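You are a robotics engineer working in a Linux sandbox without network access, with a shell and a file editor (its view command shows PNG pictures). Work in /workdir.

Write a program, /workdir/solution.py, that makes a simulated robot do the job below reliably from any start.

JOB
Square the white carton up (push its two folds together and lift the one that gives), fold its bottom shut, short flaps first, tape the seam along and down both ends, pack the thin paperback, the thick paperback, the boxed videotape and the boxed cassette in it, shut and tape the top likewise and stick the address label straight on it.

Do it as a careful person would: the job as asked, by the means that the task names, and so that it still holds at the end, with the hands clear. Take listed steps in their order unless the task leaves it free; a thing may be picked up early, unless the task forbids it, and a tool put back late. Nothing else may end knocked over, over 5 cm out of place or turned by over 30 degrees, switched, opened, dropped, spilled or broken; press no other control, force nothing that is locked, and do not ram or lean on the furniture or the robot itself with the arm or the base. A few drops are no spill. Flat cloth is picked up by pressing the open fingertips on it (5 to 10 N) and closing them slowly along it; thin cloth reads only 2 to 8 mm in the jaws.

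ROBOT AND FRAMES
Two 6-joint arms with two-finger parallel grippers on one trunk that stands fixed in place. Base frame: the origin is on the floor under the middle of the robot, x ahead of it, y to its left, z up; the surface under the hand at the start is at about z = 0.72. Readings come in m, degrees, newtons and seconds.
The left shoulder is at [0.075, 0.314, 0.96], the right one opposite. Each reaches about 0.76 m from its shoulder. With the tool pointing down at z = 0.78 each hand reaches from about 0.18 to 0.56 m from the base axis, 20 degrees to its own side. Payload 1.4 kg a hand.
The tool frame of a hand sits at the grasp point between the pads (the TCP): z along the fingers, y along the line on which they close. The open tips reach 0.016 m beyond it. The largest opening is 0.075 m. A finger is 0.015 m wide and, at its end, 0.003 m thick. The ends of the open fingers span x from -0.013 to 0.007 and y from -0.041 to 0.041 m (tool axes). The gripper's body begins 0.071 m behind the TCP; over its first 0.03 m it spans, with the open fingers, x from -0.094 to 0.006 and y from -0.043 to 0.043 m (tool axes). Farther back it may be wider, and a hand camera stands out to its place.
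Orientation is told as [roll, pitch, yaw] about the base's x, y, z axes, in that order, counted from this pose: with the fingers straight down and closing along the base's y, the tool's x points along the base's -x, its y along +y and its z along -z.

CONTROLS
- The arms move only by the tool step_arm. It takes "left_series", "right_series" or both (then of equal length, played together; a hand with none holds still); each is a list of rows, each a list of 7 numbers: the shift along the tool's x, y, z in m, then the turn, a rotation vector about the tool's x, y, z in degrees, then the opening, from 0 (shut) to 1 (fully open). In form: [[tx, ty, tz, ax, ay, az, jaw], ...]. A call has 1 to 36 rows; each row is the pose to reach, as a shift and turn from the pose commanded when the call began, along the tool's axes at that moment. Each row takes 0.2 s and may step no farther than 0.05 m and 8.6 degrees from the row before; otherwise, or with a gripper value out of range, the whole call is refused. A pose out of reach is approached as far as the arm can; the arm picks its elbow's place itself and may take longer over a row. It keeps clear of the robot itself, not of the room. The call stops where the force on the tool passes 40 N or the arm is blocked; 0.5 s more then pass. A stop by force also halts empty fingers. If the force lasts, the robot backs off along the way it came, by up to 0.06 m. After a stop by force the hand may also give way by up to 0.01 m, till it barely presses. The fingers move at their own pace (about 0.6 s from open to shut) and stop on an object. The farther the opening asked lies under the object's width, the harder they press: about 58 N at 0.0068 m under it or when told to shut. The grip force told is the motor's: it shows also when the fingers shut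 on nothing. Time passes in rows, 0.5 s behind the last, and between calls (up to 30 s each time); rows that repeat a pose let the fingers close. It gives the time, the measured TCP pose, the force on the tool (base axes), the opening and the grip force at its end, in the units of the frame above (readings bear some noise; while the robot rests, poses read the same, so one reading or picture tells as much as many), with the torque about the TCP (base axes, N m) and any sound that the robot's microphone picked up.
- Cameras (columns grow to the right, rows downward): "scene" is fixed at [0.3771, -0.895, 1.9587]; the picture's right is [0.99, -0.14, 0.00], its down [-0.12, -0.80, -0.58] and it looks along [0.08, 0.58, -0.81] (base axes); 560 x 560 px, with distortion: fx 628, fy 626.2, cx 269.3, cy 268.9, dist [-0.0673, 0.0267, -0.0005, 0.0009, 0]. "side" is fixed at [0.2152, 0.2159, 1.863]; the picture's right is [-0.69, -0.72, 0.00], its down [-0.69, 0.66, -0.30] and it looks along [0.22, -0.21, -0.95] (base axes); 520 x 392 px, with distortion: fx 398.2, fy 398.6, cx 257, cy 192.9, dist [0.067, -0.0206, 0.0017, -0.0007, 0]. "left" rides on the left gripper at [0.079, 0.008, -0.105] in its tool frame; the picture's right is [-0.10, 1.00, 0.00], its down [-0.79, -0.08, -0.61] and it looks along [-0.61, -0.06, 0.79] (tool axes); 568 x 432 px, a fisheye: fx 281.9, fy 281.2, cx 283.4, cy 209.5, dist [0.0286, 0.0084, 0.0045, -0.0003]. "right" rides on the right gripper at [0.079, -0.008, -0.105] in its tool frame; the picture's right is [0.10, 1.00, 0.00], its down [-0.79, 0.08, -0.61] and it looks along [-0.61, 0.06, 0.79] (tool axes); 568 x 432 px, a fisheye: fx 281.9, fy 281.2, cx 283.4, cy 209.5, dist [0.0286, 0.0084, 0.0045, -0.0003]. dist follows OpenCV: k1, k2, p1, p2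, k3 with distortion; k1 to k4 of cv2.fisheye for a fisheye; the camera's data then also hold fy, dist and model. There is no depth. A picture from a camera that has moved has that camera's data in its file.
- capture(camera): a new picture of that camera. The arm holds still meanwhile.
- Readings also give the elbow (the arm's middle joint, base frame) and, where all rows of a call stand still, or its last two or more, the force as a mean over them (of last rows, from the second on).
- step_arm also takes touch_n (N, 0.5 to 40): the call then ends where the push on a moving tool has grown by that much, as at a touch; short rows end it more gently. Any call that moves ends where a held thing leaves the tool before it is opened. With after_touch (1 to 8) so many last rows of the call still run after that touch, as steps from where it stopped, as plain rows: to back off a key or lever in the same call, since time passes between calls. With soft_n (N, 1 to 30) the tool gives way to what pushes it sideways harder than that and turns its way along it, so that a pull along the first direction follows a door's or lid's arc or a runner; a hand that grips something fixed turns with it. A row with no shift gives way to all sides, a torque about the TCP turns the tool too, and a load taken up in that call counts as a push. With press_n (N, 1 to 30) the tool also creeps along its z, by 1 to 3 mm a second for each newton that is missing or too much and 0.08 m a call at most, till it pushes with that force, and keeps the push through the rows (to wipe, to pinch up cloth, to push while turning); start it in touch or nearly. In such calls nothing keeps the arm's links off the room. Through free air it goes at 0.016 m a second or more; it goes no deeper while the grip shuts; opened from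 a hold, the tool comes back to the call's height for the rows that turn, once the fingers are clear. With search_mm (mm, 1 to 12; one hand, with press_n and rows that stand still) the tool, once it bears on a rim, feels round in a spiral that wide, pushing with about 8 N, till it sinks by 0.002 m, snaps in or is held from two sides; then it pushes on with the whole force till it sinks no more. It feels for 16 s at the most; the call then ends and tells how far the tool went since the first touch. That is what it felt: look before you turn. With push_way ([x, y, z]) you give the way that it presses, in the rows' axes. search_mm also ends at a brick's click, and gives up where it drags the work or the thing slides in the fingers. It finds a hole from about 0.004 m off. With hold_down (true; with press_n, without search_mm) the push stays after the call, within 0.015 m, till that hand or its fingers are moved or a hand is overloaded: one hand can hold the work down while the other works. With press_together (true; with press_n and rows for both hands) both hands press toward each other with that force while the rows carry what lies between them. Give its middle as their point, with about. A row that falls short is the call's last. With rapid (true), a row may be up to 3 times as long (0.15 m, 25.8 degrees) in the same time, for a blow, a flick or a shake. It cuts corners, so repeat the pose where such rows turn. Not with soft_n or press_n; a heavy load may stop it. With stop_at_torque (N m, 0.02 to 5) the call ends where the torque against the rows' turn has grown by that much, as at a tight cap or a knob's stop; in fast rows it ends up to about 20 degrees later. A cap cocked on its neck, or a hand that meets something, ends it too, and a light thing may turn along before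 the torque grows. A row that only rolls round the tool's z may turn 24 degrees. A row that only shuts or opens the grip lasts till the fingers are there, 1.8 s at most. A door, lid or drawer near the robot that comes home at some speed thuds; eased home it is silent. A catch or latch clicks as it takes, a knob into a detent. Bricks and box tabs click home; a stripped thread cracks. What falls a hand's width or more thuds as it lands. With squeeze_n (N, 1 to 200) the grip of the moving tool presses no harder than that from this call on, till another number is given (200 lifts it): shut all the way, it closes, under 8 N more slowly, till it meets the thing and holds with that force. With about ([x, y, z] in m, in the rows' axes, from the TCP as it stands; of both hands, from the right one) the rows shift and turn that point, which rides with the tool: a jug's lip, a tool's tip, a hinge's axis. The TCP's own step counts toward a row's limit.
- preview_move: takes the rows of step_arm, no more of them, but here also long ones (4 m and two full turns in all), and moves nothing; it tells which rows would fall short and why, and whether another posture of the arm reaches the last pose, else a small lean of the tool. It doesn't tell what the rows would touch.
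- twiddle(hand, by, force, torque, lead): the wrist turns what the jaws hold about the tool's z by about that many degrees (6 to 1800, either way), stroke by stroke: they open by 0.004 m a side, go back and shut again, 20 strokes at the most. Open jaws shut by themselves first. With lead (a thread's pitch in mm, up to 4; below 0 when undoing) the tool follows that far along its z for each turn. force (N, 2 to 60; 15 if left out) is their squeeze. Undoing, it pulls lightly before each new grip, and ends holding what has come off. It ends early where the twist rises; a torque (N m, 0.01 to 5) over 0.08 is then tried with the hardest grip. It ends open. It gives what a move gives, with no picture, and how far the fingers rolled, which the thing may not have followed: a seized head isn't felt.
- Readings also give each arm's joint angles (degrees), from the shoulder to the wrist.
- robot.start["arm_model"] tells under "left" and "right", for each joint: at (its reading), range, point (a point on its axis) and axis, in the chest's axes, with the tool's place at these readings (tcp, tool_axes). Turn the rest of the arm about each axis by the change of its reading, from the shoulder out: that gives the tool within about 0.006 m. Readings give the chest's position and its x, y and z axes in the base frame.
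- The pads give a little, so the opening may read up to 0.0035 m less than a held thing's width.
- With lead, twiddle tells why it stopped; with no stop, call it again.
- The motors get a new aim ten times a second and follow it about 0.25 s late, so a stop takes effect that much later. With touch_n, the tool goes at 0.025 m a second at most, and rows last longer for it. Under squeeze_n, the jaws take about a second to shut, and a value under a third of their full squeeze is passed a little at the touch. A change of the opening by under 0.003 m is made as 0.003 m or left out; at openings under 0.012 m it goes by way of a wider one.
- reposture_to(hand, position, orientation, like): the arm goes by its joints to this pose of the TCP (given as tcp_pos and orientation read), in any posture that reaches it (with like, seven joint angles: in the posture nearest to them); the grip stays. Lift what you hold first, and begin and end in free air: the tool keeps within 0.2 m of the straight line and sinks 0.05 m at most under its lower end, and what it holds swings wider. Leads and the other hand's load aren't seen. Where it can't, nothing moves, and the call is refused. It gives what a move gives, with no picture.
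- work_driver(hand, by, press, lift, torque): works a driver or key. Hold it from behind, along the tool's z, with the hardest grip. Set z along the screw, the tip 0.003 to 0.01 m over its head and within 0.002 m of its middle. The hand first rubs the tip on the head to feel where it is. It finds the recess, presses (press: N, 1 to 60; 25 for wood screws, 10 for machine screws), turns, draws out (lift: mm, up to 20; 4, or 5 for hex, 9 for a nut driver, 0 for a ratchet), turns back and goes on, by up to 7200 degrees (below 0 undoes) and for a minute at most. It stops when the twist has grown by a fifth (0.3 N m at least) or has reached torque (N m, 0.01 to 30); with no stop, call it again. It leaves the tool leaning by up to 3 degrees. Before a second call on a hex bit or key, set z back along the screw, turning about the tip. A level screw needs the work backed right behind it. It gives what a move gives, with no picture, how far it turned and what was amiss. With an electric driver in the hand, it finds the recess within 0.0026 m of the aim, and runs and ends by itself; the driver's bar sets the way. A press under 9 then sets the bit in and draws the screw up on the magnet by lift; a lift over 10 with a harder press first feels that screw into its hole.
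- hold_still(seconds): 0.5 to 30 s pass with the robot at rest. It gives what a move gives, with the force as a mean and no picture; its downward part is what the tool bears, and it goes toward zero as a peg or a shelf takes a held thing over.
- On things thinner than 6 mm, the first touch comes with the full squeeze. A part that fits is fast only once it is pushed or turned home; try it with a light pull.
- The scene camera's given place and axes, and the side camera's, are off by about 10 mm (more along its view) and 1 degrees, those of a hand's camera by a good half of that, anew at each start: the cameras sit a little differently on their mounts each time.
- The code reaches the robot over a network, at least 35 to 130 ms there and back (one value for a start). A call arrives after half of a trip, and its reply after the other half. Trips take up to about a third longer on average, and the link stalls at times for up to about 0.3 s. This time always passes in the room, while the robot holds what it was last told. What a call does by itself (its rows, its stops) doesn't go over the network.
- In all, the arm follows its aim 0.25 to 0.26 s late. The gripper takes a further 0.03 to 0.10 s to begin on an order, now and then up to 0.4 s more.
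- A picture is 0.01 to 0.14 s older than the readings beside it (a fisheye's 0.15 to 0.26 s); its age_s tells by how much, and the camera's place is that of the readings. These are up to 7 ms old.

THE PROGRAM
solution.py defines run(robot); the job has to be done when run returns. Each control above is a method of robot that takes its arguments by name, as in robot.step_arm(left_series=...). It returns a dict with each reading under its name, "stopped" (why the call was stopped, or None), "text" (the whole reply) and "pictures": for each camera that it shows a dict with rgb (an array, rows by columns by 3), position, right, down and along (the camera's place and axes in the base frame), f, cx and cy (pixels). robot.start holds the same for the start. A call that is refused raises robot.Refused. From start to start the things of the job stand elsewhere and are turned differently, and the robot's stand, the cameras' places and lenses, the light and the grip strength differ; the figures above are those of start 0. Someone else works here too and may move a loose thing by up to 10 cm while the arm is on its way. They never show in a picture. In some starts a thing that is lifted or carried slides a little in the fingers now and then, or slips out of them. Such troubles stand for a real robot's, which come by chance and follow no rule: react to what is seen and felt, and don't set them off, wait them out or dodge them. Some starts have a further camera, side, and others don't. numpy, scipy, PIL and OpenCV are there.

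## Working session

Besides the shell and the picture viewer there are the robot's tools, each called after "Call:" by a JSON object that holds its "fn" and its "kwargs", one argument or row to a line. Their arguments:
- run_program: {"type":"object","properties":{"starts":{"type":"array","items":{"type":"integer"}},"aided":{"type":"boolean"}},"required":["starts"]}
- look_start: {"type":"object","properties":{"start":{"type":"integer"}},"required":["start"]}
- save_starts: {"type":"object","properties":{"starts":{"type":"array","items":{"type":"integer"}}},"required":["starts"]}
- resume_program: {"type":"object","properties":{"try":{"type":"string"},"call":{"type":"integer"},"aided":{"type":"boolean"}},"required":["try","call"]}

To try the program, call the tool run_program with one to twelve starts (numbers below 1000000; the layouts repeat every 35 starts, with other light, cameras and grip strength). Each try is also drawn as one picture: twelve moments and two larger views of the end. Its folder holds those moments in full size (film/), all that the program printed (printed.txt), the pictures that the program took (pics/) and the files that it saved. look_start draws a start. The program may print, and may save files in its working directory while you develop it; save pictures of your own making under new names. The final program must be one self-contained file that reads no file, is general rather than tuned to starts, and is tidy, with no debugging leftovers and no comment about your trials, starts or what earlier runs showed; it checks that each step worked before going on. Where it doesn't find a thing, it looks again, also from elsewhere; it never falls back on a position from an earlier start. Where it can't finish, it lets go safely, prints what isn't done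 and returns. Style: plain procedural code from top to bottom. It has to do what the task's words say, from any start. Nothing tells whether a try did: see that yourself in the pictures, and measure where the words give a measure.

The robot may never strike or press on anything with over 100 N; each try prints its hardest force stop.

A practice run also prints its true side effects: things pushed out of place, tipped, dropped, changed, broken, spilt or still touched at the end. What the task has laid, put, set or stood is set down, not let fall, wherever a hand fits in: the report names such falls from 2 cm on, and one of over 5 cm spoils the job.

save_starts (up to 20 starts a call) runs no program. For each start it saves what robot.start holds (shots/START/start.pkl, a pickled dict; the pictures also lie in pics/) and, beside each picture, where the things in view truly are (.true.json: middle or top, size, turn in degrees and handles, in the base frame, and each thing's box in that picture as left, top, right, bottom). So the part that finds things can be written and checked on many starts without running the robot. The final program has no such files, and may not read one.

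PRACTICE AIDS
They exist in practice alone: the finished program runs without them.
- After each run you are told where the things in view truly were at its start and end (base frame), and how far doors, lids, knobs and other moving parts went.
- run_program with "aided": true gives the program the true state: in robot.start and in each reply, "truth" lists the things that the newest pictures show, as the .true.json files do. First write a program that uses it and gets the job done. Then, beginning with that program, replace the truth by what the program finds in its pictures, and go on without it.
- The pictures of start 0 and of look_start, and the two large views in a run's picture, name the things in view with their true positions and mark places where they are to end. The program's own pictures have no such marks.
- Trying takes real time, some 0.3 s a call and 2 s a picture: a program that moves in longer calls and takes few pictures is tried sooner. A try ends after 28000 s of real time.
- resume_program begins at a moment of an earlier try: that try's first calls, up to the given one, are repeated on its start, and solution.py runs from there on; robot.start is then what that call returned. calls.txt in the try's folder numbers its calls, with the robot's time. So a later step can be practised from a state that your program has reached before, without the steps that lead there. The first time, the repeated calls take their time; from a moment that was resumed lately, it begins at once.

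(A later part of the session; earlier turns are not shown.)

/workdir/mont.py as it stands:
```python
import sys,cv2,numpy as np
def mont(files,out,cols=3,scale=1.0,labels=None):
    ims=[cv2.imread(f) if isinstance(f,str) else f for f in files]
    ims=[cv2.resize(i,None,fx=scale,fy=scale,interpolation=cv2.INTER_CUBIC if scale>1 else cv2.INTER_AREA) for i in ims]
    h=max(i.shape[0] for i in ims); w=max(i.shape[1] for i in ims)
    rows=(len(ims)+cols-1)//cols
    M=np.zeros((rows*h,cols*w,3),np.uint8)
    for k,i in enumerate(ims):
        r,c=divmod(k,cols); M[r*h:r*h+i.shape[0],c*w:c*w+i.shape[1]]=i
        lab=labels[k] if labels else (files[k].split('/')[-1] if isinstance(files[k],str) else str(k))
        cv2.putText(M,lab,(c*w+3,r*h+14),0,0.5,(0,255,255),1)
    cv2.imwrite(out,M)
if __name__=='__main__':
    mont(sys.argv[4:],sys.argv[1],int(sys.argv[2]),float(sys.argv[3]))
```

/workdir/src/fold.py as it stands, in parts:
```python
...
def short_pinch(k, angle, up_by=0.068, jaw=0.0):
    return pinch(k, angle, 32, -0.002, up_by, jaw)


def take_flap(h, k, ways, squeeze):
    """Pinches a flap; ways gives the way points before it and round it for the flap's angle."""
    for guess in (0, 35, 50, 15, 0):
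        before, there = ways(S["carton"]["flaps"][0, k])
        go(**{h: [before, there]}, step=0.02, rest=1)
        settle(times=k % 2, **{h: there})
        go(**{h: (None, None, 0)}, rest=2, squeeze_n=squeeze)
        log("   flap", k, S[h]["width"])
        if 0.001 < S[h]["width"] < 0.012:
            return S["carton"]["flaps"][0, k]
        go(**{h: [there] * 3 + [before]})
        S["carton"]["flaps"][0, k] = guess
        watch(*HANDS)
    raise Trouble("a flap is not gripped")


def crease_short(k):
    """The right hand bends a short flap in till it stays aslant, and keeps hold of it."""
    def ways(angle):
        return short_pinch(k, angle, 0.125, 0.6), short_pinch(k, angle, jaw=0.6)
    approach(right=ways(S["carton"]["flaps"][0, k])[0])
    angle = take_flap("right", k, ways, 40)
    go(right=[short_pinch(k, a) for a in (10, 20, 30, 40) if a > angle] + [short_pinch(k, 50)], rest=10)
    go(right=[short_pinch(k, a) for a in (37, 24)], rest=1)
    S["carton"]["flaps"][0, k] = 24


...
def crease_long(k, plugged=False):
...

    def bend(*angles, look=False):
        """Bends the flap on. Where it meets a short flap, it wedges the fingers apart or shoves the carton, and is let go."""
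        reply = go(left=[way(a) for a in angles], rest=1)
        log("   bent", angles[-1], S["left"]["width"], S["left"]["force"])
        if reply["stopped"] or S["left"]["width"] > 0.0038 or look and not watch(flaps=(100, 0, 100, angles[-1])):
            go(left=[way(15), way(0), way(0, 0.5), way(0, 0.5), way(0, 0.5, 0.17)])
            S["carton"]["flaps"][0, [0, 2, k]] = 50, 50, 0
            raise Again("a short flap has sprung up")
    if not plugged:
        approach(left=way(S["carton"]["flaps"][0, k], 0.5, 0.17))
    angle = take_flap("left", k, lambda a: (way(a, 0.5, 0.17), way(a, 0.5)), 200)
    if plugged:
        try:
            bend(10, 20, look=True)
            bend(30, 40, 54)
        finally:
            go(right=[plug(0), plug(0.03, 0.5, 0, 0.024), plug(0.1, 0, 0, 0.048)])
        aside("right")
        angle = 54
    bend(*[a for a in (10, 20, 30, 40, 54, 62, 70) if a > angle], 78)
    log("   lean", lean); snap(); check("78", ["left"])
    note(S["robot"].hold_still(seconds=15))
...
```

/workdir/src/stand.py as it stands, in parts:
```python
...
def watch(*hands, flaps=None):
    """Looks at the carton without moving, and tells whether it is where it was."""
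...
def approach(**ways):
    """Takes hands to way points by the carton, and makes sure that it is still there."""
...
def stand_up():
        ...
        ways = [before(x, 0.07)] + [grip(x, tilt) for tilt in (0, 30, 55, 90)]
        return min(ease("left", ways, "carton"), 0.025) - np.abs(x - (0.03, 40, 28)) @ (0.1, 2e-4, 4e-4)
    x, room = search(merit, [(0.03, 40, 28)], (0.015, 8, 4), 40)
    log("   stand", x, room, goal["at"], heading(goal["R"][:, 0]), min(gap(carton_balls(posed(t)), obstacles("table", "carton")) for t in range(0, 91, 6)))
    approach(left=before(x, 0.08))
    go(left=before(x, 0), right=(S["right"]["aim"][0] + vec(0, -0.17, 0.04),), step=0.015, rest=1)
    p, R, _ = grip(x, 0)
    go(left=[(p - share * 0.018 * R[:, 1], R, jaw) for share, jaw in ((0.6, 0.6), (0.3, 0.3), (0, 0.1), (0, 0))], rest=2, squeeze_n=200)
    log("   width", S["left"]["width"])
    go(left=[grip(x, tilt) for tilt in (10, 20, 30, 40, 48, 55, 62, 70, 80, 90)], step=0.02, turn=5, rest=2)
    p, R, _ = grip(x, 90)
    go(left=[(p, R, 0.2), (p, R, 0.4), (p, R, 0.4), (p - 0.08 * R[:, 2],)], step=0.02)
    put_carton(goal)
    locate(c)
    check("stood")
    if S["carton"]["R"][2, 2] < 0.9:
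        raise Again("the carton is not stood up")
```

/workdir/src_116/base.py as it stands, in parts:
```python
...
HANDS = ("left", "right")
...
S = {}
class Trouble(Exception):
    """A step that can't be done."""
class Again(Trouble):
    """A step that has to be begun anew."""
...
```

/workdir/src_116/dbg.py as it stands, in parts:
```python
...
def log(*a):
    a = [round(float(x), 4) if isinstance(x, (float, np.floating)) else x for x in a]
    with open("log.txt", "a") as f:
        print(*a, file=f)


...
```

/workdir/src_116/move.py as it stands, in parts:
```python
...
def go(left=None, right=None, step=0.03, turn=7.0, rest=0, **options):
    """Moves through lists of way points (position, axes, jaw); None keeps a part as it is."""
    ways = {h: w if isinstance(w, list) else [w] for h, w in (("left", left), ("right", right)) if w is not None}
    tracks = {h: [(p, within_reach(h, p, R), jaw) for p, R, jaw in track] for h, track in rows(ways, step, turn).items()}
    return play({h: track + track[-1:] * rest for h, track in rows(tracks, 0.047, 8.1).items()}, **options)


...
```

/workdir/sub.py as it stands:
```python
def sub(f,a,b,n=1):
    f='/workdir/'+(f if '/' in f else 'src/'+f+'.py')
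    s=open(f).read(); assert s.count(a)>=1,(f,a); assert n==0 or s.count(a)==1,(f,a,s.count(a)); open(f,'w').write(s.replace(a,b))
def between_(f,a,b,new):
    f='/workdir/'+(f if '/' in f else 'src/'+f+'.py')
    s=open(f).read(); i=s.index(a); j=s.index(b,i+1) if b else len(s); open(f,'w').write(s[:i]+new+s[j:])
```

```bash
cd /workdir && cp -r src src_118 && cat > /tmp/p1.py <<'E'
exec(open('/workdir/sub.py').read())
sub('fold','''def take_flap(h, k, ways, squeeze):
    """Pinches a flap; ways gives the way points before it and round it for the flap's angle."""
    for guess in (0, 35, 50, 15, 0):''','''def take_flap(h, k, ways, squeeze, needed=True):
    """Pinches a flap and tells its angle; ways gives the way points before it and round it for that angle."""
    for guess in (0, 35, 50, 15, -30, 50):''')
sub('fold','''        watch(*HANDS)
    raise Trouble("a flap is not gripped")
''','''        watch(*HANDS)
    if needed:
        raise Trouble("a flap is not gripped")
    return 50
''')
sub('fold','''    """The right hand bends a short flap in till it stays aslant, and keeps hold of it."""
    def ways(angle):
        return short_pinch(k, angle, 0.125, 0.6), short_pinch(k, angle, jaw=0.6)
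    approach(right=ways(S["carton"]["flaps"][0, k])[0])
    angle = take_flap("right", k, ways, 40)
''','''    """The right hand bends a short flap in till it stays aslant, and keeps hold of it; one that lies in already may be missed."""
    def ways(angle):
        return short_pinch(k, angle, 0.125, 0.6), short_pinch(k, angle, jaw=0.6)
    angle = S["carton"]["flaps"][0, k]
    approach(right=ways(angle)[0])
    angle = take_flap("right", k, ways, 40, angle < 30)
''')
sub('fold','''    def bend(*angles, look=False):
        """Bends the flap on. Where it meets a short flap, it wedges the fingers apart or shoves the carton, and is let go."""''','''    def bend(*angles):
        """Bends the flap on. Where it meets a short flap, it wedges the fingers apart, and is let go."""''')
sub('fold',''' > 0.0038 or look and not watch(flaps=(100, 0, 100, angles[-1])):''',''' > 0.0038:''')
sub('fold','bend(10, 20, look=True)','bend(10, 20)')
sub('stand','''    log("   width", S["left"]["width"])
''','''    log("   width", S["left"]["width"])
    if S["left"]["width"] < 0.001:
        raise Again("the carton's flap is not gripped")
''')
E
python3 /tmp/p1.py && grep -h "   width" runs/11[0-7]_*/log.txt | awk '{print $NF}' | sort -n | awk '{a[NR]=$1} END{print NR,a[1],a[2],a[3],a[int(NR/2)],a[NR]}'; sed -n 1,40p src/carton.py; cat dev.py | head -60
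```

```text
57 0.0026 0.0027 0.0027 0.0075 0.0088


# ---------------------------------------------------------------- the carton

LONG, WIDE, HIGH, FLAP, CARD = 0.22, 0.15, 0.126, 0.075, 0.0035


def carton(at, R, shear=90.0, flaps=None):
    """A carton's state. R's columns run along the seam, across it and out of the end that is worked on.
    Walls and flaps 0 and 2 are the short ones; flaps[0] are at that end; a flap is shut at 90 degrees."""
    return dict(at=np.array(at, float), R=R, shear=shear, flaps=np.zeros((2, 4)) if flaps is None else np.array(flaps, float))


def lying(centre, yaw, shear):
    d = rot(EZ, yaw) @ EX
    return carton(vec(*centre[:2], TABLE + CARD + WIDE / 2 * sind(shear)), np.column_stack([d, EZ, np.cross(d, EZ)]), shear)


def wall(c, k):
    """The middle of a wall's inner face, and the directions along it and out of it."""
    d, m, u = c["R"].T
    slant = cosd(c["shear"]) * d + sind(c["shear"]) * m
    middle, along = ((LONG / 2 * d, slant), (WIDE / 2 * slant, -d), (-LONG / 2 * d, -slant), (-WIDE / 2 * slant, d))[k]
    return c["at"] + middle, along, np.cross(along, u)


def flap(c, k, angle, end=0):
    """The middle of a flap's hinge, and the directions along the hinge, up the flap and out of its outer face."""
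    middle, along, out = wall(c, k)
    u = c["R"][:, 2] * (1, -1)[end]
    hinge = middle + u * (HIGH / 2 - (CARD, 0)[k % 2])
    return hinge, along, cosd(angle) * u - sind(angle) * out, cosd(angle) * out + sind(angle) * u


def panels(c):
    """The four walls and the eight flaps as boxes."""
    boxes = []
    for k in range(4):
        middle, along, out = wall(c, k)
        boxes.append(box(middle + out * CARD / 2, ((WIDE, LONG)[k % 2], HIGH, CARD), np.column_stack([along, c["R"][:, 2], out])))
import pickle,glob,sys,json,time
for _n in open('/workdir/src/ORDER').read().split(): exec(compile(open(f'/workdir/src/{_n}.py').read(),f'/workdir/src/{_n}.py','exec'))
np.set_printoptions(precision=4, suppress=True, linewidth=200)
sys.path.insert(0,'/workdir')
from mont import mont
def start(s): return pickle.load(open(f'/workdir/shots/{s}/start.pkl','rb'))
def rundir(run=None):
    if not run: return sorted(glob.glob('/workdir/runs/*'))[-1]
    return (glob.glob('/workdir/runs/'+run) or glob.glob('/workdir/runs/'+run+'_*'))[0]
def looks(run=None,lo=0,hi=99999):
    out=[]
    for f in sorted(glob.glob(rundir(run)+'/look_*.pkl')):
        if lo<=int(f.split('_')[-2])<=hi:
            d=pickle.load(open(f,'rb')); c=d['cam']; c.update(rgb=cv2.imdecode(c['rgb'],1),truth=d['truth'],n=d['n'],state=d['state']); out.append(c)
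    return out
def states(run=None):
    out={}
    with open(rundir(run)+'/states.pkl','rb') as f:
        while True:
            try: n,t=pickle.load(f); out.setdefault(n,t)
            except EOFError: return out
def bgr(i): return np.ascontiguousarray(i[...,::-1])
def true_things(s):
    out={}
    for f in sorted(glob.glob(f'/workdir/shots/{s}/pics/*.true.json')):
        for t in json.load(open(f))['things']: out[t['name']]=t
    return out
def sheet(ims,cols,name='a',scale=1):
    ims=list(ims); ims+=[0*ims[0]]*(-len(ims)%cols)
    im=np.vstack([np.hstack(ims[k:k+cols]) for k in range(0,len(ims),cols)])
    cv2.imwrite(f'/workdir/v/{name}.png',cv2.resize(im,None,fx=scale,fy=scale,interpolation=cv2.INTER_AREA if scale<1 else cv2.INTER_CUBIC))
load_arms(start(9))
for _h in HANDS: S[_h].update(load=[],weight=None)
def surveys(*runs):
    DS=pickle.load(open('/workdir/old/survey060.pkl','rb')) if not runs else {}
    for d in sorted(sum([glob.glob(f'/workdir/runs/{r}_*/survey.pkl') for r in runs or ['*']],[])):
        run=d.split('/')[-2]; s=int(run.split('start')[1])
        if s in DS: continue
        C=looks(run)[:18]
        for c,(a,R) in zip(C,pickle.load(open(d,'rb'))): c['at'],c['R']=a,R
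        DS[s]=C
    for C in DS.values():
        for c in C: c.setdefault('name',c.get('hand'))
    return DS
LAYOUTS=pickle.load(open('/workdir/old/layouts.pkl','rb'))
def draw(cam,c,kind=None):
    im=bgr(cam['rgb']).copy() if kind is None else cv2.cvtColor(np.uint8(card_paint(cam)*255),cv2.COLOR_GRAY2BGR)
    im[cam['hidden']>0]//=2
    w,n=outline(cam,c); px=project(cam,rims(c).reshape(-1,3))
    for p in px[w]: cv2.circle(im,(int(p[0]*16),int(p[1]*16)),16,(0,0,255),-1,shift=4)
    return im

def setup(s):
    """room from the truth of a layout"""
    S.clear(); load_arms(start(s)); T=LAYOUTS[s]
    S["room"]={"table": [box((0.6, 0, TABLE - 0.05), (0.75, 2, 0.1))], "trunk": [box((-0.035, 0, 0.665), (0.41, 0.92, 0.41))]}
    flat=lambda p: vec(p[0],p[1],TABLE)
    l=T['address label']; lab=(flat(l['centre']),(l['yaw']+180)%180-90); put('label',lab)
    put('board',(beside(lab,0.065,0.068),lab[1])); put('gun',(beside(S['board'],-0.094,0.053),lab[1]+2))
    a,b=vec(*T['thin paperback']['centre']),vec(*T['boxed cassette']['centre']); rack=(flat((a+b)/2),math.degrees(math.atan2(*(b-a)[1::-1]))-90); put('rack',rack)
```

```bash
cd /workdir && cat anom.sh; cat src/dbg.py | sed -n 1,110p
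```

```text
#!/bin/bash
# anomalies of the runs matching a glob
for d in $(ls -d runs/${1}* | sort -t t -k3 -n); do echo "== $d"
grep -E "AGAIN|TROUBLE|!!|brown|locate again|showing|~~" $d/log.txt | grep -vE "~~.*heard: (rip|snap|, )*'|row 3 .left hand.: the held thing left" | sed -E "s/np.float64\(([0-9.]{1,4})[0-9]*\)/\1/g; s/  +/ /g" | sed -E "s/step_arm stopped in //; s/the force on the tool //; s/; the commanded.*//" | cut -c1-${W:-170} | tr '\n' '|'; echo; done


# ---------------------------------------------------------------- debugging
import pickle as _pickle, base64 as _b64, zlib as _zlib
np.set_printoptions(precision=4, suppress=True, linewidth=200)
_shots = [0]
_RESUME = None


def log(*a):
    a = [round(float(x), 4) if isinstance(x, (float, np.floating)) else x for x in a]
    with open("log.txt", "a") as f:
        print(*a, file=f)


def show(tag, hands=HANDS):
    r = S["last"]
    out = f"[{tag}] t={r.get('time')} {(r.get('stopped') or '')[:70]}"
    for h in hands:
        m = S[h]
        out += f"\n   {h[0]} p={m['p']} err={np.round((m['p'] - m['aim'][0]) * 1000)} rerr={np.round(rotvec(m['R'] @ m['aim'][1].T))} F={m['force']} w={m['width']} q={np.round(m['q'])}"
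    log(out)


def snap(*names):
    return [look(n) for n in names or S["fixed"] if n in S]


def truth():
    return S["truth"]


def tt(tag=""):
    out = f"   T {tag} t={S['last'].get('time')}:"
    parts = []
    for n, t in truth().items():
        if not t.get("fresh"):
            continue
        if n == "white carton":
            out += f" C{t['centre']} yaw {t['yaw']} tilt {t['tilt']};"
        elif "now" in t:
            w = n.split()
            parts.append(f"{w[3][0]}{w[2][0]}={t['now']:g}")
    log(out, " ".join(sorted(parts)))


class _Proxy:
    def __init__(self, robot, n):
        self._r, self.n, self.start, self.Refused = robot, n, robot.start, robot.Refused

    def __getattr__(self, name):
        f = getattr(self._r, name)

        def call(**kw):
            _save()
            r = f(**kw)
            self.n += 1
            _seen(r)
            if r.get("stopped") and "as much as was asked" not in r["stopped"]:
                log("   !! call", self.n, name, r["stopped"][:150])
            if "sound" in r.get("text", "") or "heard" in r.get("text", ""):
                log("   ~~ call", self.n, [l for l in r["text"].split("\n") if "sound" in l or "heard" in l])
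            return r
        return call


def _seen(r):
    for t in S.setdefault("truth", {}).values():
        t["fresh"] = False
    for t in r.get("truth") or []:
        S["truth"][t["name"]] = dict(t, fresh=True)


_saved = set()
def _save(force=False):
    if S["robot"].n in _saved and not force:
        return
    _saved.add(S["robot"].n)
    st = {k: v for k, v in S.items() if k not in ("robot", "cams")}
    st["last"] = {k: v for k, v in st["last"].items() if k != "pictures"}
    with open("states.pkl", "ab") as f:
        _pickle.dump((S["robot"].n, st), f)


_play = play
def play(tracks, **options):
    _save()
    return _play(tracks, **options)


def mark(name):
    _save(True)
    log("#### mark", name, "call", S["robot"].n, "t", S["last"].get("time"))


_begin = begin
def begin(robot):
    if _RESUME:
        states = _pickle.loads(_zlib.decompress(_b64.b64decode(_RESUME)))
        key = lambda r: np.r_[r["left_joint angles"], r["right_joint angles"], r["time"]]
        n, st = min(states, key=lambda s: np.abs(key(s[1]["last"]) - key(robot.start)).sum())
        S.update(st)
        S["room"]["trunk"] = [box((-0.035, 0, 0.665), (0.41, 0.92, 0.41))]
        for h in HANDS:
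            S[h] = {**dict(load=[], weight=None, unsure=False), **S[h]}
        S["robot"] = _Proxy(robot, n)
        note(robot.start if "left_joint angles" in robot.start else S["last"])
    else:
        _begin(_Proxy(robot, 0))
    _seen(robot.start)
```

```bash
cd /workdir && cat src/pack.py src/label.py
```

```text
# ---------------------------------------------------------------- taking items from the rack

def item_balls(name):
    """Points round both faces of an item, from its middle."""
    ring = np.array([(x, y, z) for x in (-1, -0.5, 0, 0.5, 1) for y in (-1, 1) for z in (-1, -0.33, 0.33, 1) if 1 in (abs(x), abs(z))])
    return ring * ITEMS[name]["size"] / 2


def item_grip(name, lean, from_end, depth=None):
    """The left hand's pose in an item's frame: on its spine, leaning toward its far end."""
    length, _, height = ITEMS[name]["size"]
    R = axes((-sind(lean), 0, -cosd(lean)), x=EX)
    return vec(from_end - length / 2, 0, height / 2 - (depth or ITEMS[name]["depth"])) - R @ FINGER_END, R


def holding(pose, grip, jaw=0.0):
    return pose[0] + pose[1] @ grip[0], pose[1] @ grip[1], jaw


def held_pose(grip):
    R = S["left"]["R"] @ grip[1].T
    return S["left"]["p"] - R @ grip[0], R


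def raised(pose, lift):
    return pose[0] + lift * EZ, pose[1]


def in_rack(name, rack, side=0):
    item = ITEMS[name]
    return beside(rack, 0, item["slot"], RACK_FLOOR - TABLE + item["size"][2] / 2), rot(EZ, rack[1] + side)


def best_grip(name, racks, grips):
    """The side and the grip that suit an item at these places of the rack, and the degrees of room that they leave the joints."""
    def room(side, grip):
        return min(solve("left", *holding(raised(in_rack(name, rack, side), z), grip)[:2])[1] for rack in racks for z in (0, 0.03))
    return max(((side, grip, min(10.0, float(room(side, grip)))) for grip in grips for side in (0, 180)), key=lambda choice: choice[2])


def packing_grip(name, rack):
    return best_grip(name, [rack], [item_grip(name, lean, from_end) for lean, from_end in ((33, 0.028), (36, 0.025), (40, 0.021))])


def see_rack():
    """Finds the rack anew by the items that are still in it."""
    for _ in range(3):
        old = S["rack"]
        middle = np.mean([in_rack(name, old)[0] for name in S["racked"]], 0)
        cams = [view("left", middle + 0.03 * EZ, 0, 0.28)] + pictures()
        put_rack(spot_of("rack", cams, old[0], 0.12, old[1], 45, ["left"]))
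        if np.linalg.norm(S["rack"][0] - old[0]) < 0.04:
            break


def grip_item(name, side, grip, wary=True):
    """Grips an item in the rack, and gives the hand's pose in its frame; None if the item isn't there."""
    thick, hand, rack, pose = ITEMS[name]["size"][1], S["left"], S["rack"], in_rack(name, S["rack"], side)
    jaw = (thick + 0.02) / 0.075
    travel("left", holding((pose[0] + pose[1] @ vec(0.02, 0, 0.07), pose[1]), grip, jaw), rest=1)
    cams = pictures("left")
    if wary and has_moved("rack", rack, cams, 1.15):
        return None
    if (name, side) in S.setdefault("spines", {}):
        (at, _), likeness = recognise(cams[-1], name, S["spines"][name, side], [(pose[0], pose[1] @ rot(EZ, a)) for a in (-2, 0, 2)], 25)
        log("   along", name, np.round(1000 * (at - pose[0]) @ pose[1]), likeness)
        pose = pose[0] + (likeness > 0.55) * ((at - pose[0]) @ pose[1][:, 0]) * pose[1][:, 0], pose[1]
    else:
        S["spines"][name, side] = lettering(cams[-1], name, pose)
    go(left=[holding(raised(pose, z), grip, jaw) for z in (0.04, 0.025, 0.015, 0.008, 0.004)], step=0.015, rest=1)
    settle(times=6, left=holding(pose, grip, jaw))
    go(left=(None, None, 0), rest=2, squeeze_n=200)
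    log("   gripped", name, hand["width"], np.round(1000 * (pose[1].T @ (hand["p"] - pose[0]) - grip[0])), np.round(rotvec(pose[1].T @ hand["R"] @ grip[1].T)))
    if abs(hand["width"] - thick + 0.001) < 0.003:
        return (hand["p"] - pose[0]) @ pose[1] * vec(1, 0, 1), axes(hand["R"][:, 2] @ pose[1] * vec(1, 0, 1), x=EX)
    go(left=[(None, None, jaw)] * 2 + [holding(raised(pose, 0.07), grip, jaw)])
    return None


def place_for_rack(names, home):
    """The place nearest to its own at which the rack offers these items to the left hand."""
    things = obstacles("table", "rack", *ITEMS)
    for size, turn, pull in sorted((abs(pull) / 0.05 + (turn / 20) ** 2, turn, pull) for turn in range(-20, 21, 5) for pull in np.arange(-12, 13) / 100):
        spot = beside(home, 0, pull), home[1] + turn
        corners = np.array([(*beside(spot, x, y, 0.02), 0) for x in (-0.1, 0, 0.1) for y in (-0.1, 0, 0.1)])
        if all(packing_grip(name, spot)[2] > (7 if size else 3) for name in names) and (size == 0 or gap(corners, things) > 0.01):
            return spot
    return home


def move_rack(to, wary):
    """Drags the rack by the videotape."""
    name, start = "boxed videotape", S["rack"]
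    side, grip, _ = best_grip(name, [start, to], [item_grip(name, lean, 0.095, 0.033) for lean in (15, 25, 5, 35, -5)])
    grip = grip_item(name, side, grip, wary)
    if grip:
        first, last = held_pose(grip), in_rack(name, to, side)
        across = last[1][:, 1] * ((last[0] - first[0]) @ last[1][:, 1])
        force, twist, n = 5 * across / max(np.linalg.norm(across), 0.01), 0.0, 2 + int(np.linalg.norm(across) / 0.015)
        for k in range(1, n + 4):
            at, R = blend(first, last, min(1.0, k / n))
            go(left=leaning("left", holding((at + 0.005 * EZ, rot(EZ, twist) @ R), grip), force, at - 0.04 * EZ), step=0.008, turn=3, rest=1)
            now = held_pose(grip)
            lack, lag = (at - now[0]) @ R[:, 1], rotvec(R @ now[1].T)[2]
            force, twist = R[:, 1] * np.clip(force @ R[:, 1] + 200 * lack, -16, 16), np.clip(twist + 0.7 * lag, -14, 14)
            log("   drag", np.round(1000 * (at - now[0]) @ R), np.round(rotvec(R @ now[1].T) @ R), np.round(force, 1), twist, S["left"]["width"])
            if k >= n and abs(lack) < 0.004 and abs(lag) < 3:
                break
        pose = vec(*now[0][:2], first[0][2]), rot(EZ, heading(now[1][:, 0]))
        go(left=[holding(pose, grip, jaw) for jaw in (0, 0, 0.62, 0.62, 0.62)] + [holding(raised(pose, 0.07), grip, 0.62)], step=0.015)
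        put_rack(to)
        S["rack moved"] = True
    see_rack()
    ti("moved"); log(S["rack"], to)


def offer(names):
    """Brings the rack to where these items can be taken, as near to its own place as can be."""
    put_rack(S["rack"])
    see_rack()
    for k in range(4):
        if not S.get("rack moved"):
            S["rack's place"] = S["rack"]
        to = place_for_rack(names, S["rack's place"])
        near = np.linalg.norm(to[0] - S["rack"][0]) < 0.025 and abs(wrapped(to[1] - S["rack"][1])) < 12
        if near and all(packing_grip(name, S["rack"])[2] > 3 for name in names):
            return
        move_rack(to, k == 0)


def hold_item(name, grip):
    """Notes the left hand's pose in the frame of the item that it holds."""
    points = (item_balls(name) - grip[0]) @ grip[1]
    S["left"].update(load=[np.c_[points, np.zeros(len(points))]], weight=(ITEMS[name]["weight"], -grip[0] @ grip[1]), grip=grip)


def see_item(name):
    """Notes how far the held item has slid and tipped in the fingers, by its spine in the hand's camera."""
    cam, (at, R), tip, hand = unmasked(look("left")), held_pose(S["left"]["grip"]), finger_now("left"), S["left"]
    same = recognise(cam, name, S["held spine"], [(at, R)], 1)[1]
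    log("   in hand", same)
    if same < 0.7:
        poses = [(tip + R @ (rot(EY, pitch) @ ((at - tip) @ R) + z * EZ), R @ rot(EY, pitch)) for pitch in range(-6, 33, 2) for z in np.arange(-8, 3) / 500]
        pose, likeness = recognise(cam, name, S["held spine"], poses, 15)
        log("   slid", likeness, np.round(1000 * (pose[0] - at) @ R), np.round(rotvec(R.T @ pose[1])))
        if likeness > max(0.5, same + 0.15):
            hold_item(name, ((hand["p"] - pose[0]) @ pose[1], pose[1].T @ hand["R"]))


# ---------------------------------------------------------------- packing

OVER_FLAPS = HIGH + FLAP + 0.014


def in_carton(name, d, m, lift, pitch=0.0, tilt=0.0):
    """An item's pose with its lowest corner that far over the carton's floor."""
    R = rot(EX, tilt) @ rot(EY, pitch)
    return rim_at(d, m, CARD - HIGH + lift + np.abs(R[2]) @ ITEMS[name]["size"] / 2), S["carton"]["R"] @ R


def lead(poses, step=0.015):
    """Leads the held item through poses, and gives what it then lacks; that is added to later poses."""
    (shift, turn), grip = S["trim"], S["left"]["grip"]
    go(left=[holding((at + shift, turned(turn) @ R), grip) for at, R in poses], step=step, turn=5, rest=1)
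    at, R = held_pose(grip)
    S["trim"] = np.clip(shift + 0.6 * (poses[-1][0] - at), -0.015, 0.015), np.clip(turn + 0.6 * rotvec(poses[-1][1] @ R.T), -5, 5)
    Rc = S["carton"]["R"]
    log("   L", S["robot"].n, "want", np.round(1000 * (poses[-1][0] - rim_at(0, 0, CARD - HIGH)) @ Rc), "err", np.round(1000 * (at - poses[-1][0]) @ Rc), np.round(rotvec(R @ poses[-1][1].T) @ Rc, 1), "F", np.round(S["left"]["force"] @ Rc), "w", S["left"]["width"])
    return poses[-1][0] - at


def take_item(name):
    """Lifts an item out of the rack."""
    put_rack(S["rack"])
    for k in range(5):
        grip = grip_item(name, *packing_grip(name, S["rack"])[:2], k != 1)
        if grip:
            break
        see_rack()
    else:
        raise Trouble(f"the {name} is not gripped")
    pose = held_pose(grip)
    S["held spine"] = lettering(unmasked(look("left")), name, pose)
    hold_item(name, grip)
    S["slot"] = pose
    del S["room"][name]
    back = unit((S["left"]["shoulder"] - pose[0]) * vec(1, 1, 0)) @ pose[1][:, 0] * pose[1][:, 0]
    go(left=[holding(raised(pose, 0.04), grip), holding((pose[0] + 0.15 * EZ + 0.05 * back, pose[1]), grip)], step=0.02, rest=1)
    see_item(name)


def return_item():
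    """Stands an item that is still held back in the rack."""
    if S["left"]["load"]:
        travel("left", holding(raised(S["slot"], 0.15), S["left"]["grip"]))
        for lift in (0.035, 0.0):
            reach_to("left", holding(raised(S["slot"], lift), S["left"]["grip"]))
        let_go("left", 0.65, 0.08 * EZ)


def way_down(name, m, lifts, nudge=0.0):
    """Poses of the held item over the carton's floor, at which it and the hand keep equally clear of both ends."""
    (length, _, height), (at, R) = ITEMS[name]["size"], S["left"]["grip"]
    balls = np.vstack([hand_balls(0.3), WRIST])
    x, _, z = (at + balls[:, :3] @ R.T).T
    low = z + height / 2 < HIGH + 0.055
    d = nudge - (min(-length / 2, (x - balls[:, 3])[low].min()) + max(length / 2, (x + balls[:, 3])[low].max())) / 2
    pitch = 47 - heading(-R[::-2, 2])
    return [in_carton(name, np.interp(z, (0.09, OVER_FLAPS), (d, d / 2)), m, z, np.interp(z, (0.06, OVER_FLAPS), (0, pitch)), ITEMS[name]["lane"][4]) for z in lifts]


def pack_next():
    """Stands the next item in the carton beside the others, and shoves them up to the far wall with it."""
    name, hand = S["racked"][0], S["left"]
    first, last, low, end, _ = ITEMS[name]["lane"]
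    if len(S["racked"]) % 2 == 0:
        offer(S["racked"][:2])
    bring(WORK, 0.02, 7)
    take_item(name)
    for nudge in (0, -0.006, 0.006, 0):
        for _ in range(3):
            travel("left", holding(way_down(name, first, [OVER_FLAPS])[0], hand["grip"]), rest=1)
            if watch("right"):
                break
        see_item(name)
        check("over"); ti("over", [name], 1); log("      held", np.round(1000 * (held_pose(hand["grip"])[0] - rim_at(0, 0, CARD - HIGH)) @ S["carton"]["R"]), round(rotvec(S["carton"]["R"].T @ held_pose(hand["grip"])[1])[1])); mark("over")
        S["trim"] = np.zeros(3), np.zeros(3)
        lead(way_down(name, first, [OVER_FLAPS], nudge))
        if all(lead(way_down(name, first, lifts, nudge))[2] > -0.016 for lifts in ([0.16], [0.12], [0.09], [0.06], [low])):
            break
        height = (held_pose(hand["grip"])[0] - rim_at(0, 0, CARD - HIGH))[2] - ITEMS[name]["size"][2] / 2
        go(left=[holding(pose, hand["grip"]) for pose in way_down(name, first, np.linspace(height, OVER_FLAPS, 6), nudge)], step=0.015)
    else:
        raise Trouble(f"the {name} doesn't go into the carton")
    lead(way_down(name, last, (low, max(end, 0.006)), nudge), 0.006)
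    lead(way_down(name, last, [end], nudge), 0.006)
    jaw = (ITEMS[name]["size"][1] + 0.01) / 0.075
    let_go("left", jaw)
    S["racked"].remove(name)
    go(left=[holding(pose, hand["grip"], jaw) for pose in way_down(name, last, (0.03, 0.06), nudge) + way_down(name, last / 2, (0.11, 0.16))], step=0.015)
    snap(); ti("off", [n for n in ITEMS if n not in S["racked"]], 1)


# ---------------------------------------------------------------- the label

LABEL_TOP, LANE = 0.803, 0.02


def label_pinch(at, way, slope, jaw=0.0):
    """The right hand pinching the label's end at a point while the label runs a level way."""
    return finger(at, axes(cosd(slope) * way - sind(slope) * EZ, y=EZ), jaw)


def scoop(slope, raised, jaw, back=0.0, under=0.0):
    """The lower finger under the label's free end while that is bent up by an angle."""
    way = rot(EZ, S["label"][1]) @ EX
    edge = beside(S["label"], -0.019 - 0.038 * cosd(raised) - back, 0, LABEL_TOP - TABLE + 0.038 * sind(raised) - under)
    R = label_pinch(edge, way, slope)[1]
    return finger(edge + R @ vec(0, jaw * 0.0375, 0.016), R, jaw)


def peel_label(deeper):
    """Lifts the label's free end and pinches it, with the hand as level as there is room for, and peels the label off the feeder."""
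    def ways(slope):
        wide = min(1.0, (0.02 + 0.016 * sind(slope)) / cosd(slope) / 0.075)
        return [scoop(slope, 0, wide, 0.022, 0.006), scoop(slope, 0, wide, -deeper, 0.008),
                *[scoop(slope, slope * t, wide + t * (0.2 - wide), -deeper * (1 - t)) for t in (0, 0.25, 0.5, 0.75, 1)],
                scoop(slope, slope, 0), moved(scoop(slope, slope, 0), 0.11 * EZ)]
    slope = max(range(28, 63, 2), key=lambda slope: min(ease("right", ways(slope), "label"), 0.007))
    log("   pinch", slope, ease("right", ways(slope), "label"))
    before, under, *lifting, shut, off = ways(slope)
    travel("right", before, rest=1)
    if has_moved("label", S["label"], pictures()):
        return
    settle(right=before)
    reach_to("right", under); show("under", ["right"])
    go(right=[moved(way, S["right"]["aim"][0] - under[0]) for way in lifting], step=0.005, rest=1); show("lifted", ["right"])
    go(right=moved(shut, S["right"]["aim"][0] - lifting[-1][0]), rest=3, squeeze_n=6); show("shut", ["right"]); snap(); tl()
    go(right=off, step=0.01); show("off", ["right"])


def take_label():
    for deeper in (0, 0, 0.003, 0.006, -0.003):
        old = S["label"]
        put("label", spot_of("label", pictures() + [view("right", old[0] + 0.083 * EZ)], old[0], 0.12, old[1], 40, ["right"]))
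        log("   label", S["label"]); tl()
        peel_label(deeper)
        left = find(pictures("right"), LABEL, S["label"][0], 0.02, S["label"][1], 9)[2]
        log("   left", left); tl()
        if S["right"]["jaw"] == 0 and left < 0.2:
            del S["room"]["label"][1]
            return
        let_go("right", 1.0, -0.03 * S["right"]["R"][:, 2])
    raise Trouble("the label is not peeled off")


def rub(d, m, force=0.0, above=0.0, jaw=0.0):
    """The left hand's fingertips on the carton's top."""
    return leaning("left", finger(rim_at(d, m, CARD + above), tilted(0, 35, 0), jaw), -force * EZ)


def stick_label():
    """The right hand lays the label on the carton and then holds that still; the left hand smooths the label down."""
    bring(FACING, 0.04, 10)
    take_label()
    mark("peeled")

    def held(d, z, jaw=0.0):
        return label_pinch(rim_at(d, LANE, CARD + z), S["carton"]["R"][:, 0], 30, jaw)
    for _ in range(3):
        travel("right", held(-0.025, 0.11), rest=1)
        if watch("left"):
            break
    for d, z in ((-0.025, 0.085), (-0.025, 0.05), (-0.035, 0.025), (-0.044, 0.006)):
        reach_to("right", held(d, z), 1)
    snap("left"); snap(); tl(1)
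    travel("left", rub(0.03, LANE, 0, 0.03))
    go(left=[rub(0.03, LANE), rub(0.03, LANE, 5)], step=0.01, rest=2)
    go(right=[held(-0.044, 0.011, 0.17)] * 3 + [held(-0.09, 0.014, 0.17)] + [held(-0.09, 0.014)] * 3 + [leaning("right", held(-0.09, 0.002), -10 * EZ)], step=0.008)
    go(left=[rub(0.03, LANE), rub(0.03, LANE, 0, 0.025)])
    for jaw in (0, 0.65):
        go(left=[rub(-0.052, LANE, 0, 0.025, jaw)], rest=1)
        go(left=[rub(-0.052, LANE, 0, 0, jaw), rub(-0.052, LANE, 4, 0, jaw), rub(0.07, LANE, 4, 0, jaw), rub(0.07, LANE, 0, 0.025, jaw)], step=0.01)
    go(right=[held(-0.09, 0.004), held(-0.11, 0.04)], step=0.012)
    locate(); check("labelled"); tl(1)
    showing = brown(S["cams"], np.array([rim_at(d, 0, CARD) for d in np.linspace(-0.035, 0.035, 8)]), EZ)
    log("   showing", showing)
    if showing:
        raise Trouble("the label doesn't lie on the carton")
```

```bash
cd /workdir && grep -h '!! call' runs/11[0-7]_*/log.txt runs/10[6-9]_*/log.txt | sed -E 's/call [0-9]+//; s/row [0-9]+/row N/; s/[0-9]+(\.[0-9]+)?/#/g' | cut -c1-170 | sort | uniq -c | sort -rn | head -20; grep -l '!! call' runs/11[0-7]_*/log.txt | wc -l; grep  '!! call' runs/11[0-7]_*/log.txt runs/10[6-9]_*/log.txt | grep -v 'held thing left' | cut -c1-200 | head -40
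```

```text
     23    !!  step_arm stopped in row N (left hand): the held thing left the tool; the commanded pose is now the measured one
     12    !!  step_arm stopped in row N (left hand): the force on the tool passed its limit at # N (the readings are from after the stop); the commanded pose is now the me
     10    !!  step_arm stopped in row N (left hand): the force on the tool passed its limit at # N (the readings are from after the stop); the commanded pose is now the mea
      8    !!  step_arm stopped in row N (right hand): the force on the tool passed its limit at # N (the readings are from after the stop); the commanded pose is now the m
      5    !!  step_arm stopped in row N (right hand): the force on the tool passed its limit at # N (the readings are from after the stop); the commanded pose is now the me
      2    !!  step_arm stopped in row N (left hand): the arm was blocked (arm near the other arm); the commanded pose is now the measured one
      1    !!  step_arm stopped in row N (right hand): the force on the tool passed its limit at # N (the readings are from after the stop) (hand on the other arm); the comm
15
runs/110_start88/log.txt:   !! call 794 step_arm stopped in row 2 (right hand): the force on the tool passed its limit at 346 N (the readings are from after the stop); the commanded pose is now the m
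runs/111_start88/log.txt:   !! call 794 step_arm stopped in row 2 (right hand): the force on the tool passed its limit at 346 N (the readings are from after the stop); the commanded pose is now the m
runs/116_start94/log.txt:   !! call 336 step_arm stopped in row 1 (left hand): the arm was blocked (arm near the other arm); the commanded pose is now the measured one
runs/116_start99/log.txt:   !! call 604 step_arm stopped in row 5 (left hand): the force on the tool passed its limit at 44 N (the readings are from after the stop); the commanded pose is now the mea
runs/116_start99/log.txt:   !! call 636 step_arm stopped in row 6 (left hand): the force on the tool passed its limit at 42 N (the readings are from after the stop); the commanded pose is now the mea
runs/116_start99/log.txt:   !! call 737 step_arm stopped in row 2 (left hand): the force on the tool passed its limit at 46 N (the readings are from after the stop); the commanded pose is now the mea
runs/116_start99/log.txt:   !! call 770 step_arm stopped in row 17 (left hand): the force on the tool passed its limit at 40 N (the readings are from after the stop); the commanded pose is now the me
runs/116_start99/log.txt:   !! call 781 step_arm stopped in row 7 (right hand): the force on the tool passed its limit at 50 N (the readings are from after the stop) (hand on the other arm); the comm
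runs/116_start99/log.txt:   !! call 785 step_arm stopped in row 4 (right hand): the force on the tool passed its limit at 43 N (the readings are from after the stop); the commanded pose is now the me
runs/116_start99/log.txt:   !! call 823 step_arm stopped in row 17 (right hand): the force on the tool passed its limit at 56 N (the readings are from after the stop); the commanded pose is now the m
runs/106_start69/log.txt:   !! call 119 step_arm stopped in row 10 (right hand): the force on the tool passed its limit at 42 N (the readings are from after the stop); the commanded pose is now the m
runs/106_start71/log.txt:   !! call 554 step_arm stopped in row 6 (left hand): the force on the tool passed its limit at 53 N (the readings are from after the stop); the commanded pose is now the mea
runs/106_start71/log.txt:   !! call 586 step_arm stopped in row 6 (left hand): the force on the tool passed its limit at 46 N (the readings are from after the stop); the commanded pose is now the mea
runs/106_start71/log.txt:   !! call 626 step_arm stopped in row 5 (left hand): the force on the tool passed its limit at 40 N (the readings are from after the stop); the commanded pose is now the mea
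runs/106_start71/log.txt:   !! call 630 step_arm stopped in row 3 (left hand): the force on the tool passed its limit at 40 N (the readings are from after the stop); the commanded pose is now the mea
runs/106_start71/log.txt:   !! call 709 step_arm stopped in row 5 (left hand): the force on the tool passed its limit at 44 N (the readings are from after the stop); the commanded pose is now the mea
runs/106_start71/log.txt:   !! call 712 step_arm stopped in row 10 (left hand): the force on the tool passed its limit at 45 N (the readings are from after the stop); the commanded pose is now the me
runs/106_start71/log.txt:   !! call 715 step_arm stopped in row 11 (left hand): the force on the tool passed its limit at 48 N (the readings are from after the stop); the commanded pose is now the me
runs/106_start71/log.txt:   !! call 718 step_arm stopped in row 7 (left hand): the force on the tool passed its limit at 50 N (the readings are from after the stop); the commanded pose is now the mea
runs/106_start71/log.txt:   !! call 721 step_arm stopped in row 15 (left hand): the force on the tool passed its limit at 42 N (the readings are from after the stop); the commanded pose is now the me
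runs/106_start71/log.txt:   !! call 724 step_arm stopped in row 11 (left hand): the force on the tool passed its limit at 44 N (the readings are from after the stop); the commanded pose is now the me
runs/106_start71/log.txt:   !! call 727 step_arm stopped in row 11 (left hand): the force on the tool passed its limit at 43 N (the readings are from after the stop); the commanded pose is now the me
runs/106_start71/log.txt:   !! call 730 step_arm stopped in row 11 (left hand): the force on the tool passed its limit at 44 N (the readings are from after the stop); the commanded pose is now the me
runs/106_start71/log.txt:   !! call 733 step_arm stopped in row 11 (left hand): the force on the tool passed its limit at 46 N (the readings are from after the stop); the commanded pose is now the me
runs/106_start71/log.txt:   !! call 736 step_arm stopped in row 12 (left hand): the force on the tool passed its limit at 45 N (the readings are from after the stop); the commanded pose is now the me
runs/106_start71/log.txt:   !! call 739 step_arm stopped in row 11 (left hand): the force on the tool passed its limit at 42 N (the readings are from after the stop); the commanded pose is now the me
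runs/106_start71/log.txt:   !! call 742 step_arm stopped in row 11 (left hand): the force on the tool passed its limit at 43 N (the readings are from after the stop); the commanded pose is now the me
runs/106_start71/log.txt:   !! call 745 step_arm stopped in row 11 (left hand): the force on the tool passed its limit at 44 N (the readings are from after the stop); the commanded pose is now the me
runs/106_start71/log.txt:   !! call 748 step_arm stopped in row 6 (left hand): the force on the tool passed its limit at 47 N (the readings are from after the stop); the commanded pose is now the mea
runs/106_start71/log.txt:   !! call 775 step_arm stopped in row 20 (right hand): the force on the tool passed its limit at 48 N (the readings are from after the stop); the commanded pose is now the m
runs/106_start71/log.txt:   !! call 789 step_arm stopped in row 25 (right hand): the force on the tool passed its limit at 47 N (the readings are from after the stop); the commanded pose is now the m
runs/106_start71/log.txt:   !! call 792 step_arm stopped in row 8 (right hand): the force on the tool passed its limit at 46 N (the readings are from after the stop); the commanded pose is now the me
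runs/106_start71/log.txt:   !! call 793 step_arm stopped in row 6 (right hand): the force on the tool passed its limit at 45 N (the readings are from after the stop); the commanded pose is now the me
runs/106_start71/log.txt:   !! call 794 step_arm stopped in row 9 (right hand): the force on the tool passed its limit at 40 N (the readings are from after the stop); the commanded pose is now the me
runs/106_start71/log.txt:   !! call 802 step_arm stopped in row 25 (right hand): the force on the tool passed its limit at 48 N (the readings are from after the stop); the commanded pose is now the m
runs/106_start71/log.txt:   !! call 805 step_arm stopped in row 8 (right hand): the force on the tool passed its limit at 49 N (the readings are from after the stop); the commanded pose is now the me
runs/106_start71/log.txt:   !! call 806 step_arm stopped in row 7 (left hand): the arm was blocked (arm near the other arm); the commanded pose is now the measured one
runs/106_start71/log.txt:   !! call 807 step_arm stopped in row 13 (right hand): the force on the tool passed its limit at 47 N (the readings are from after the stop); the commanded pose is now the m
```

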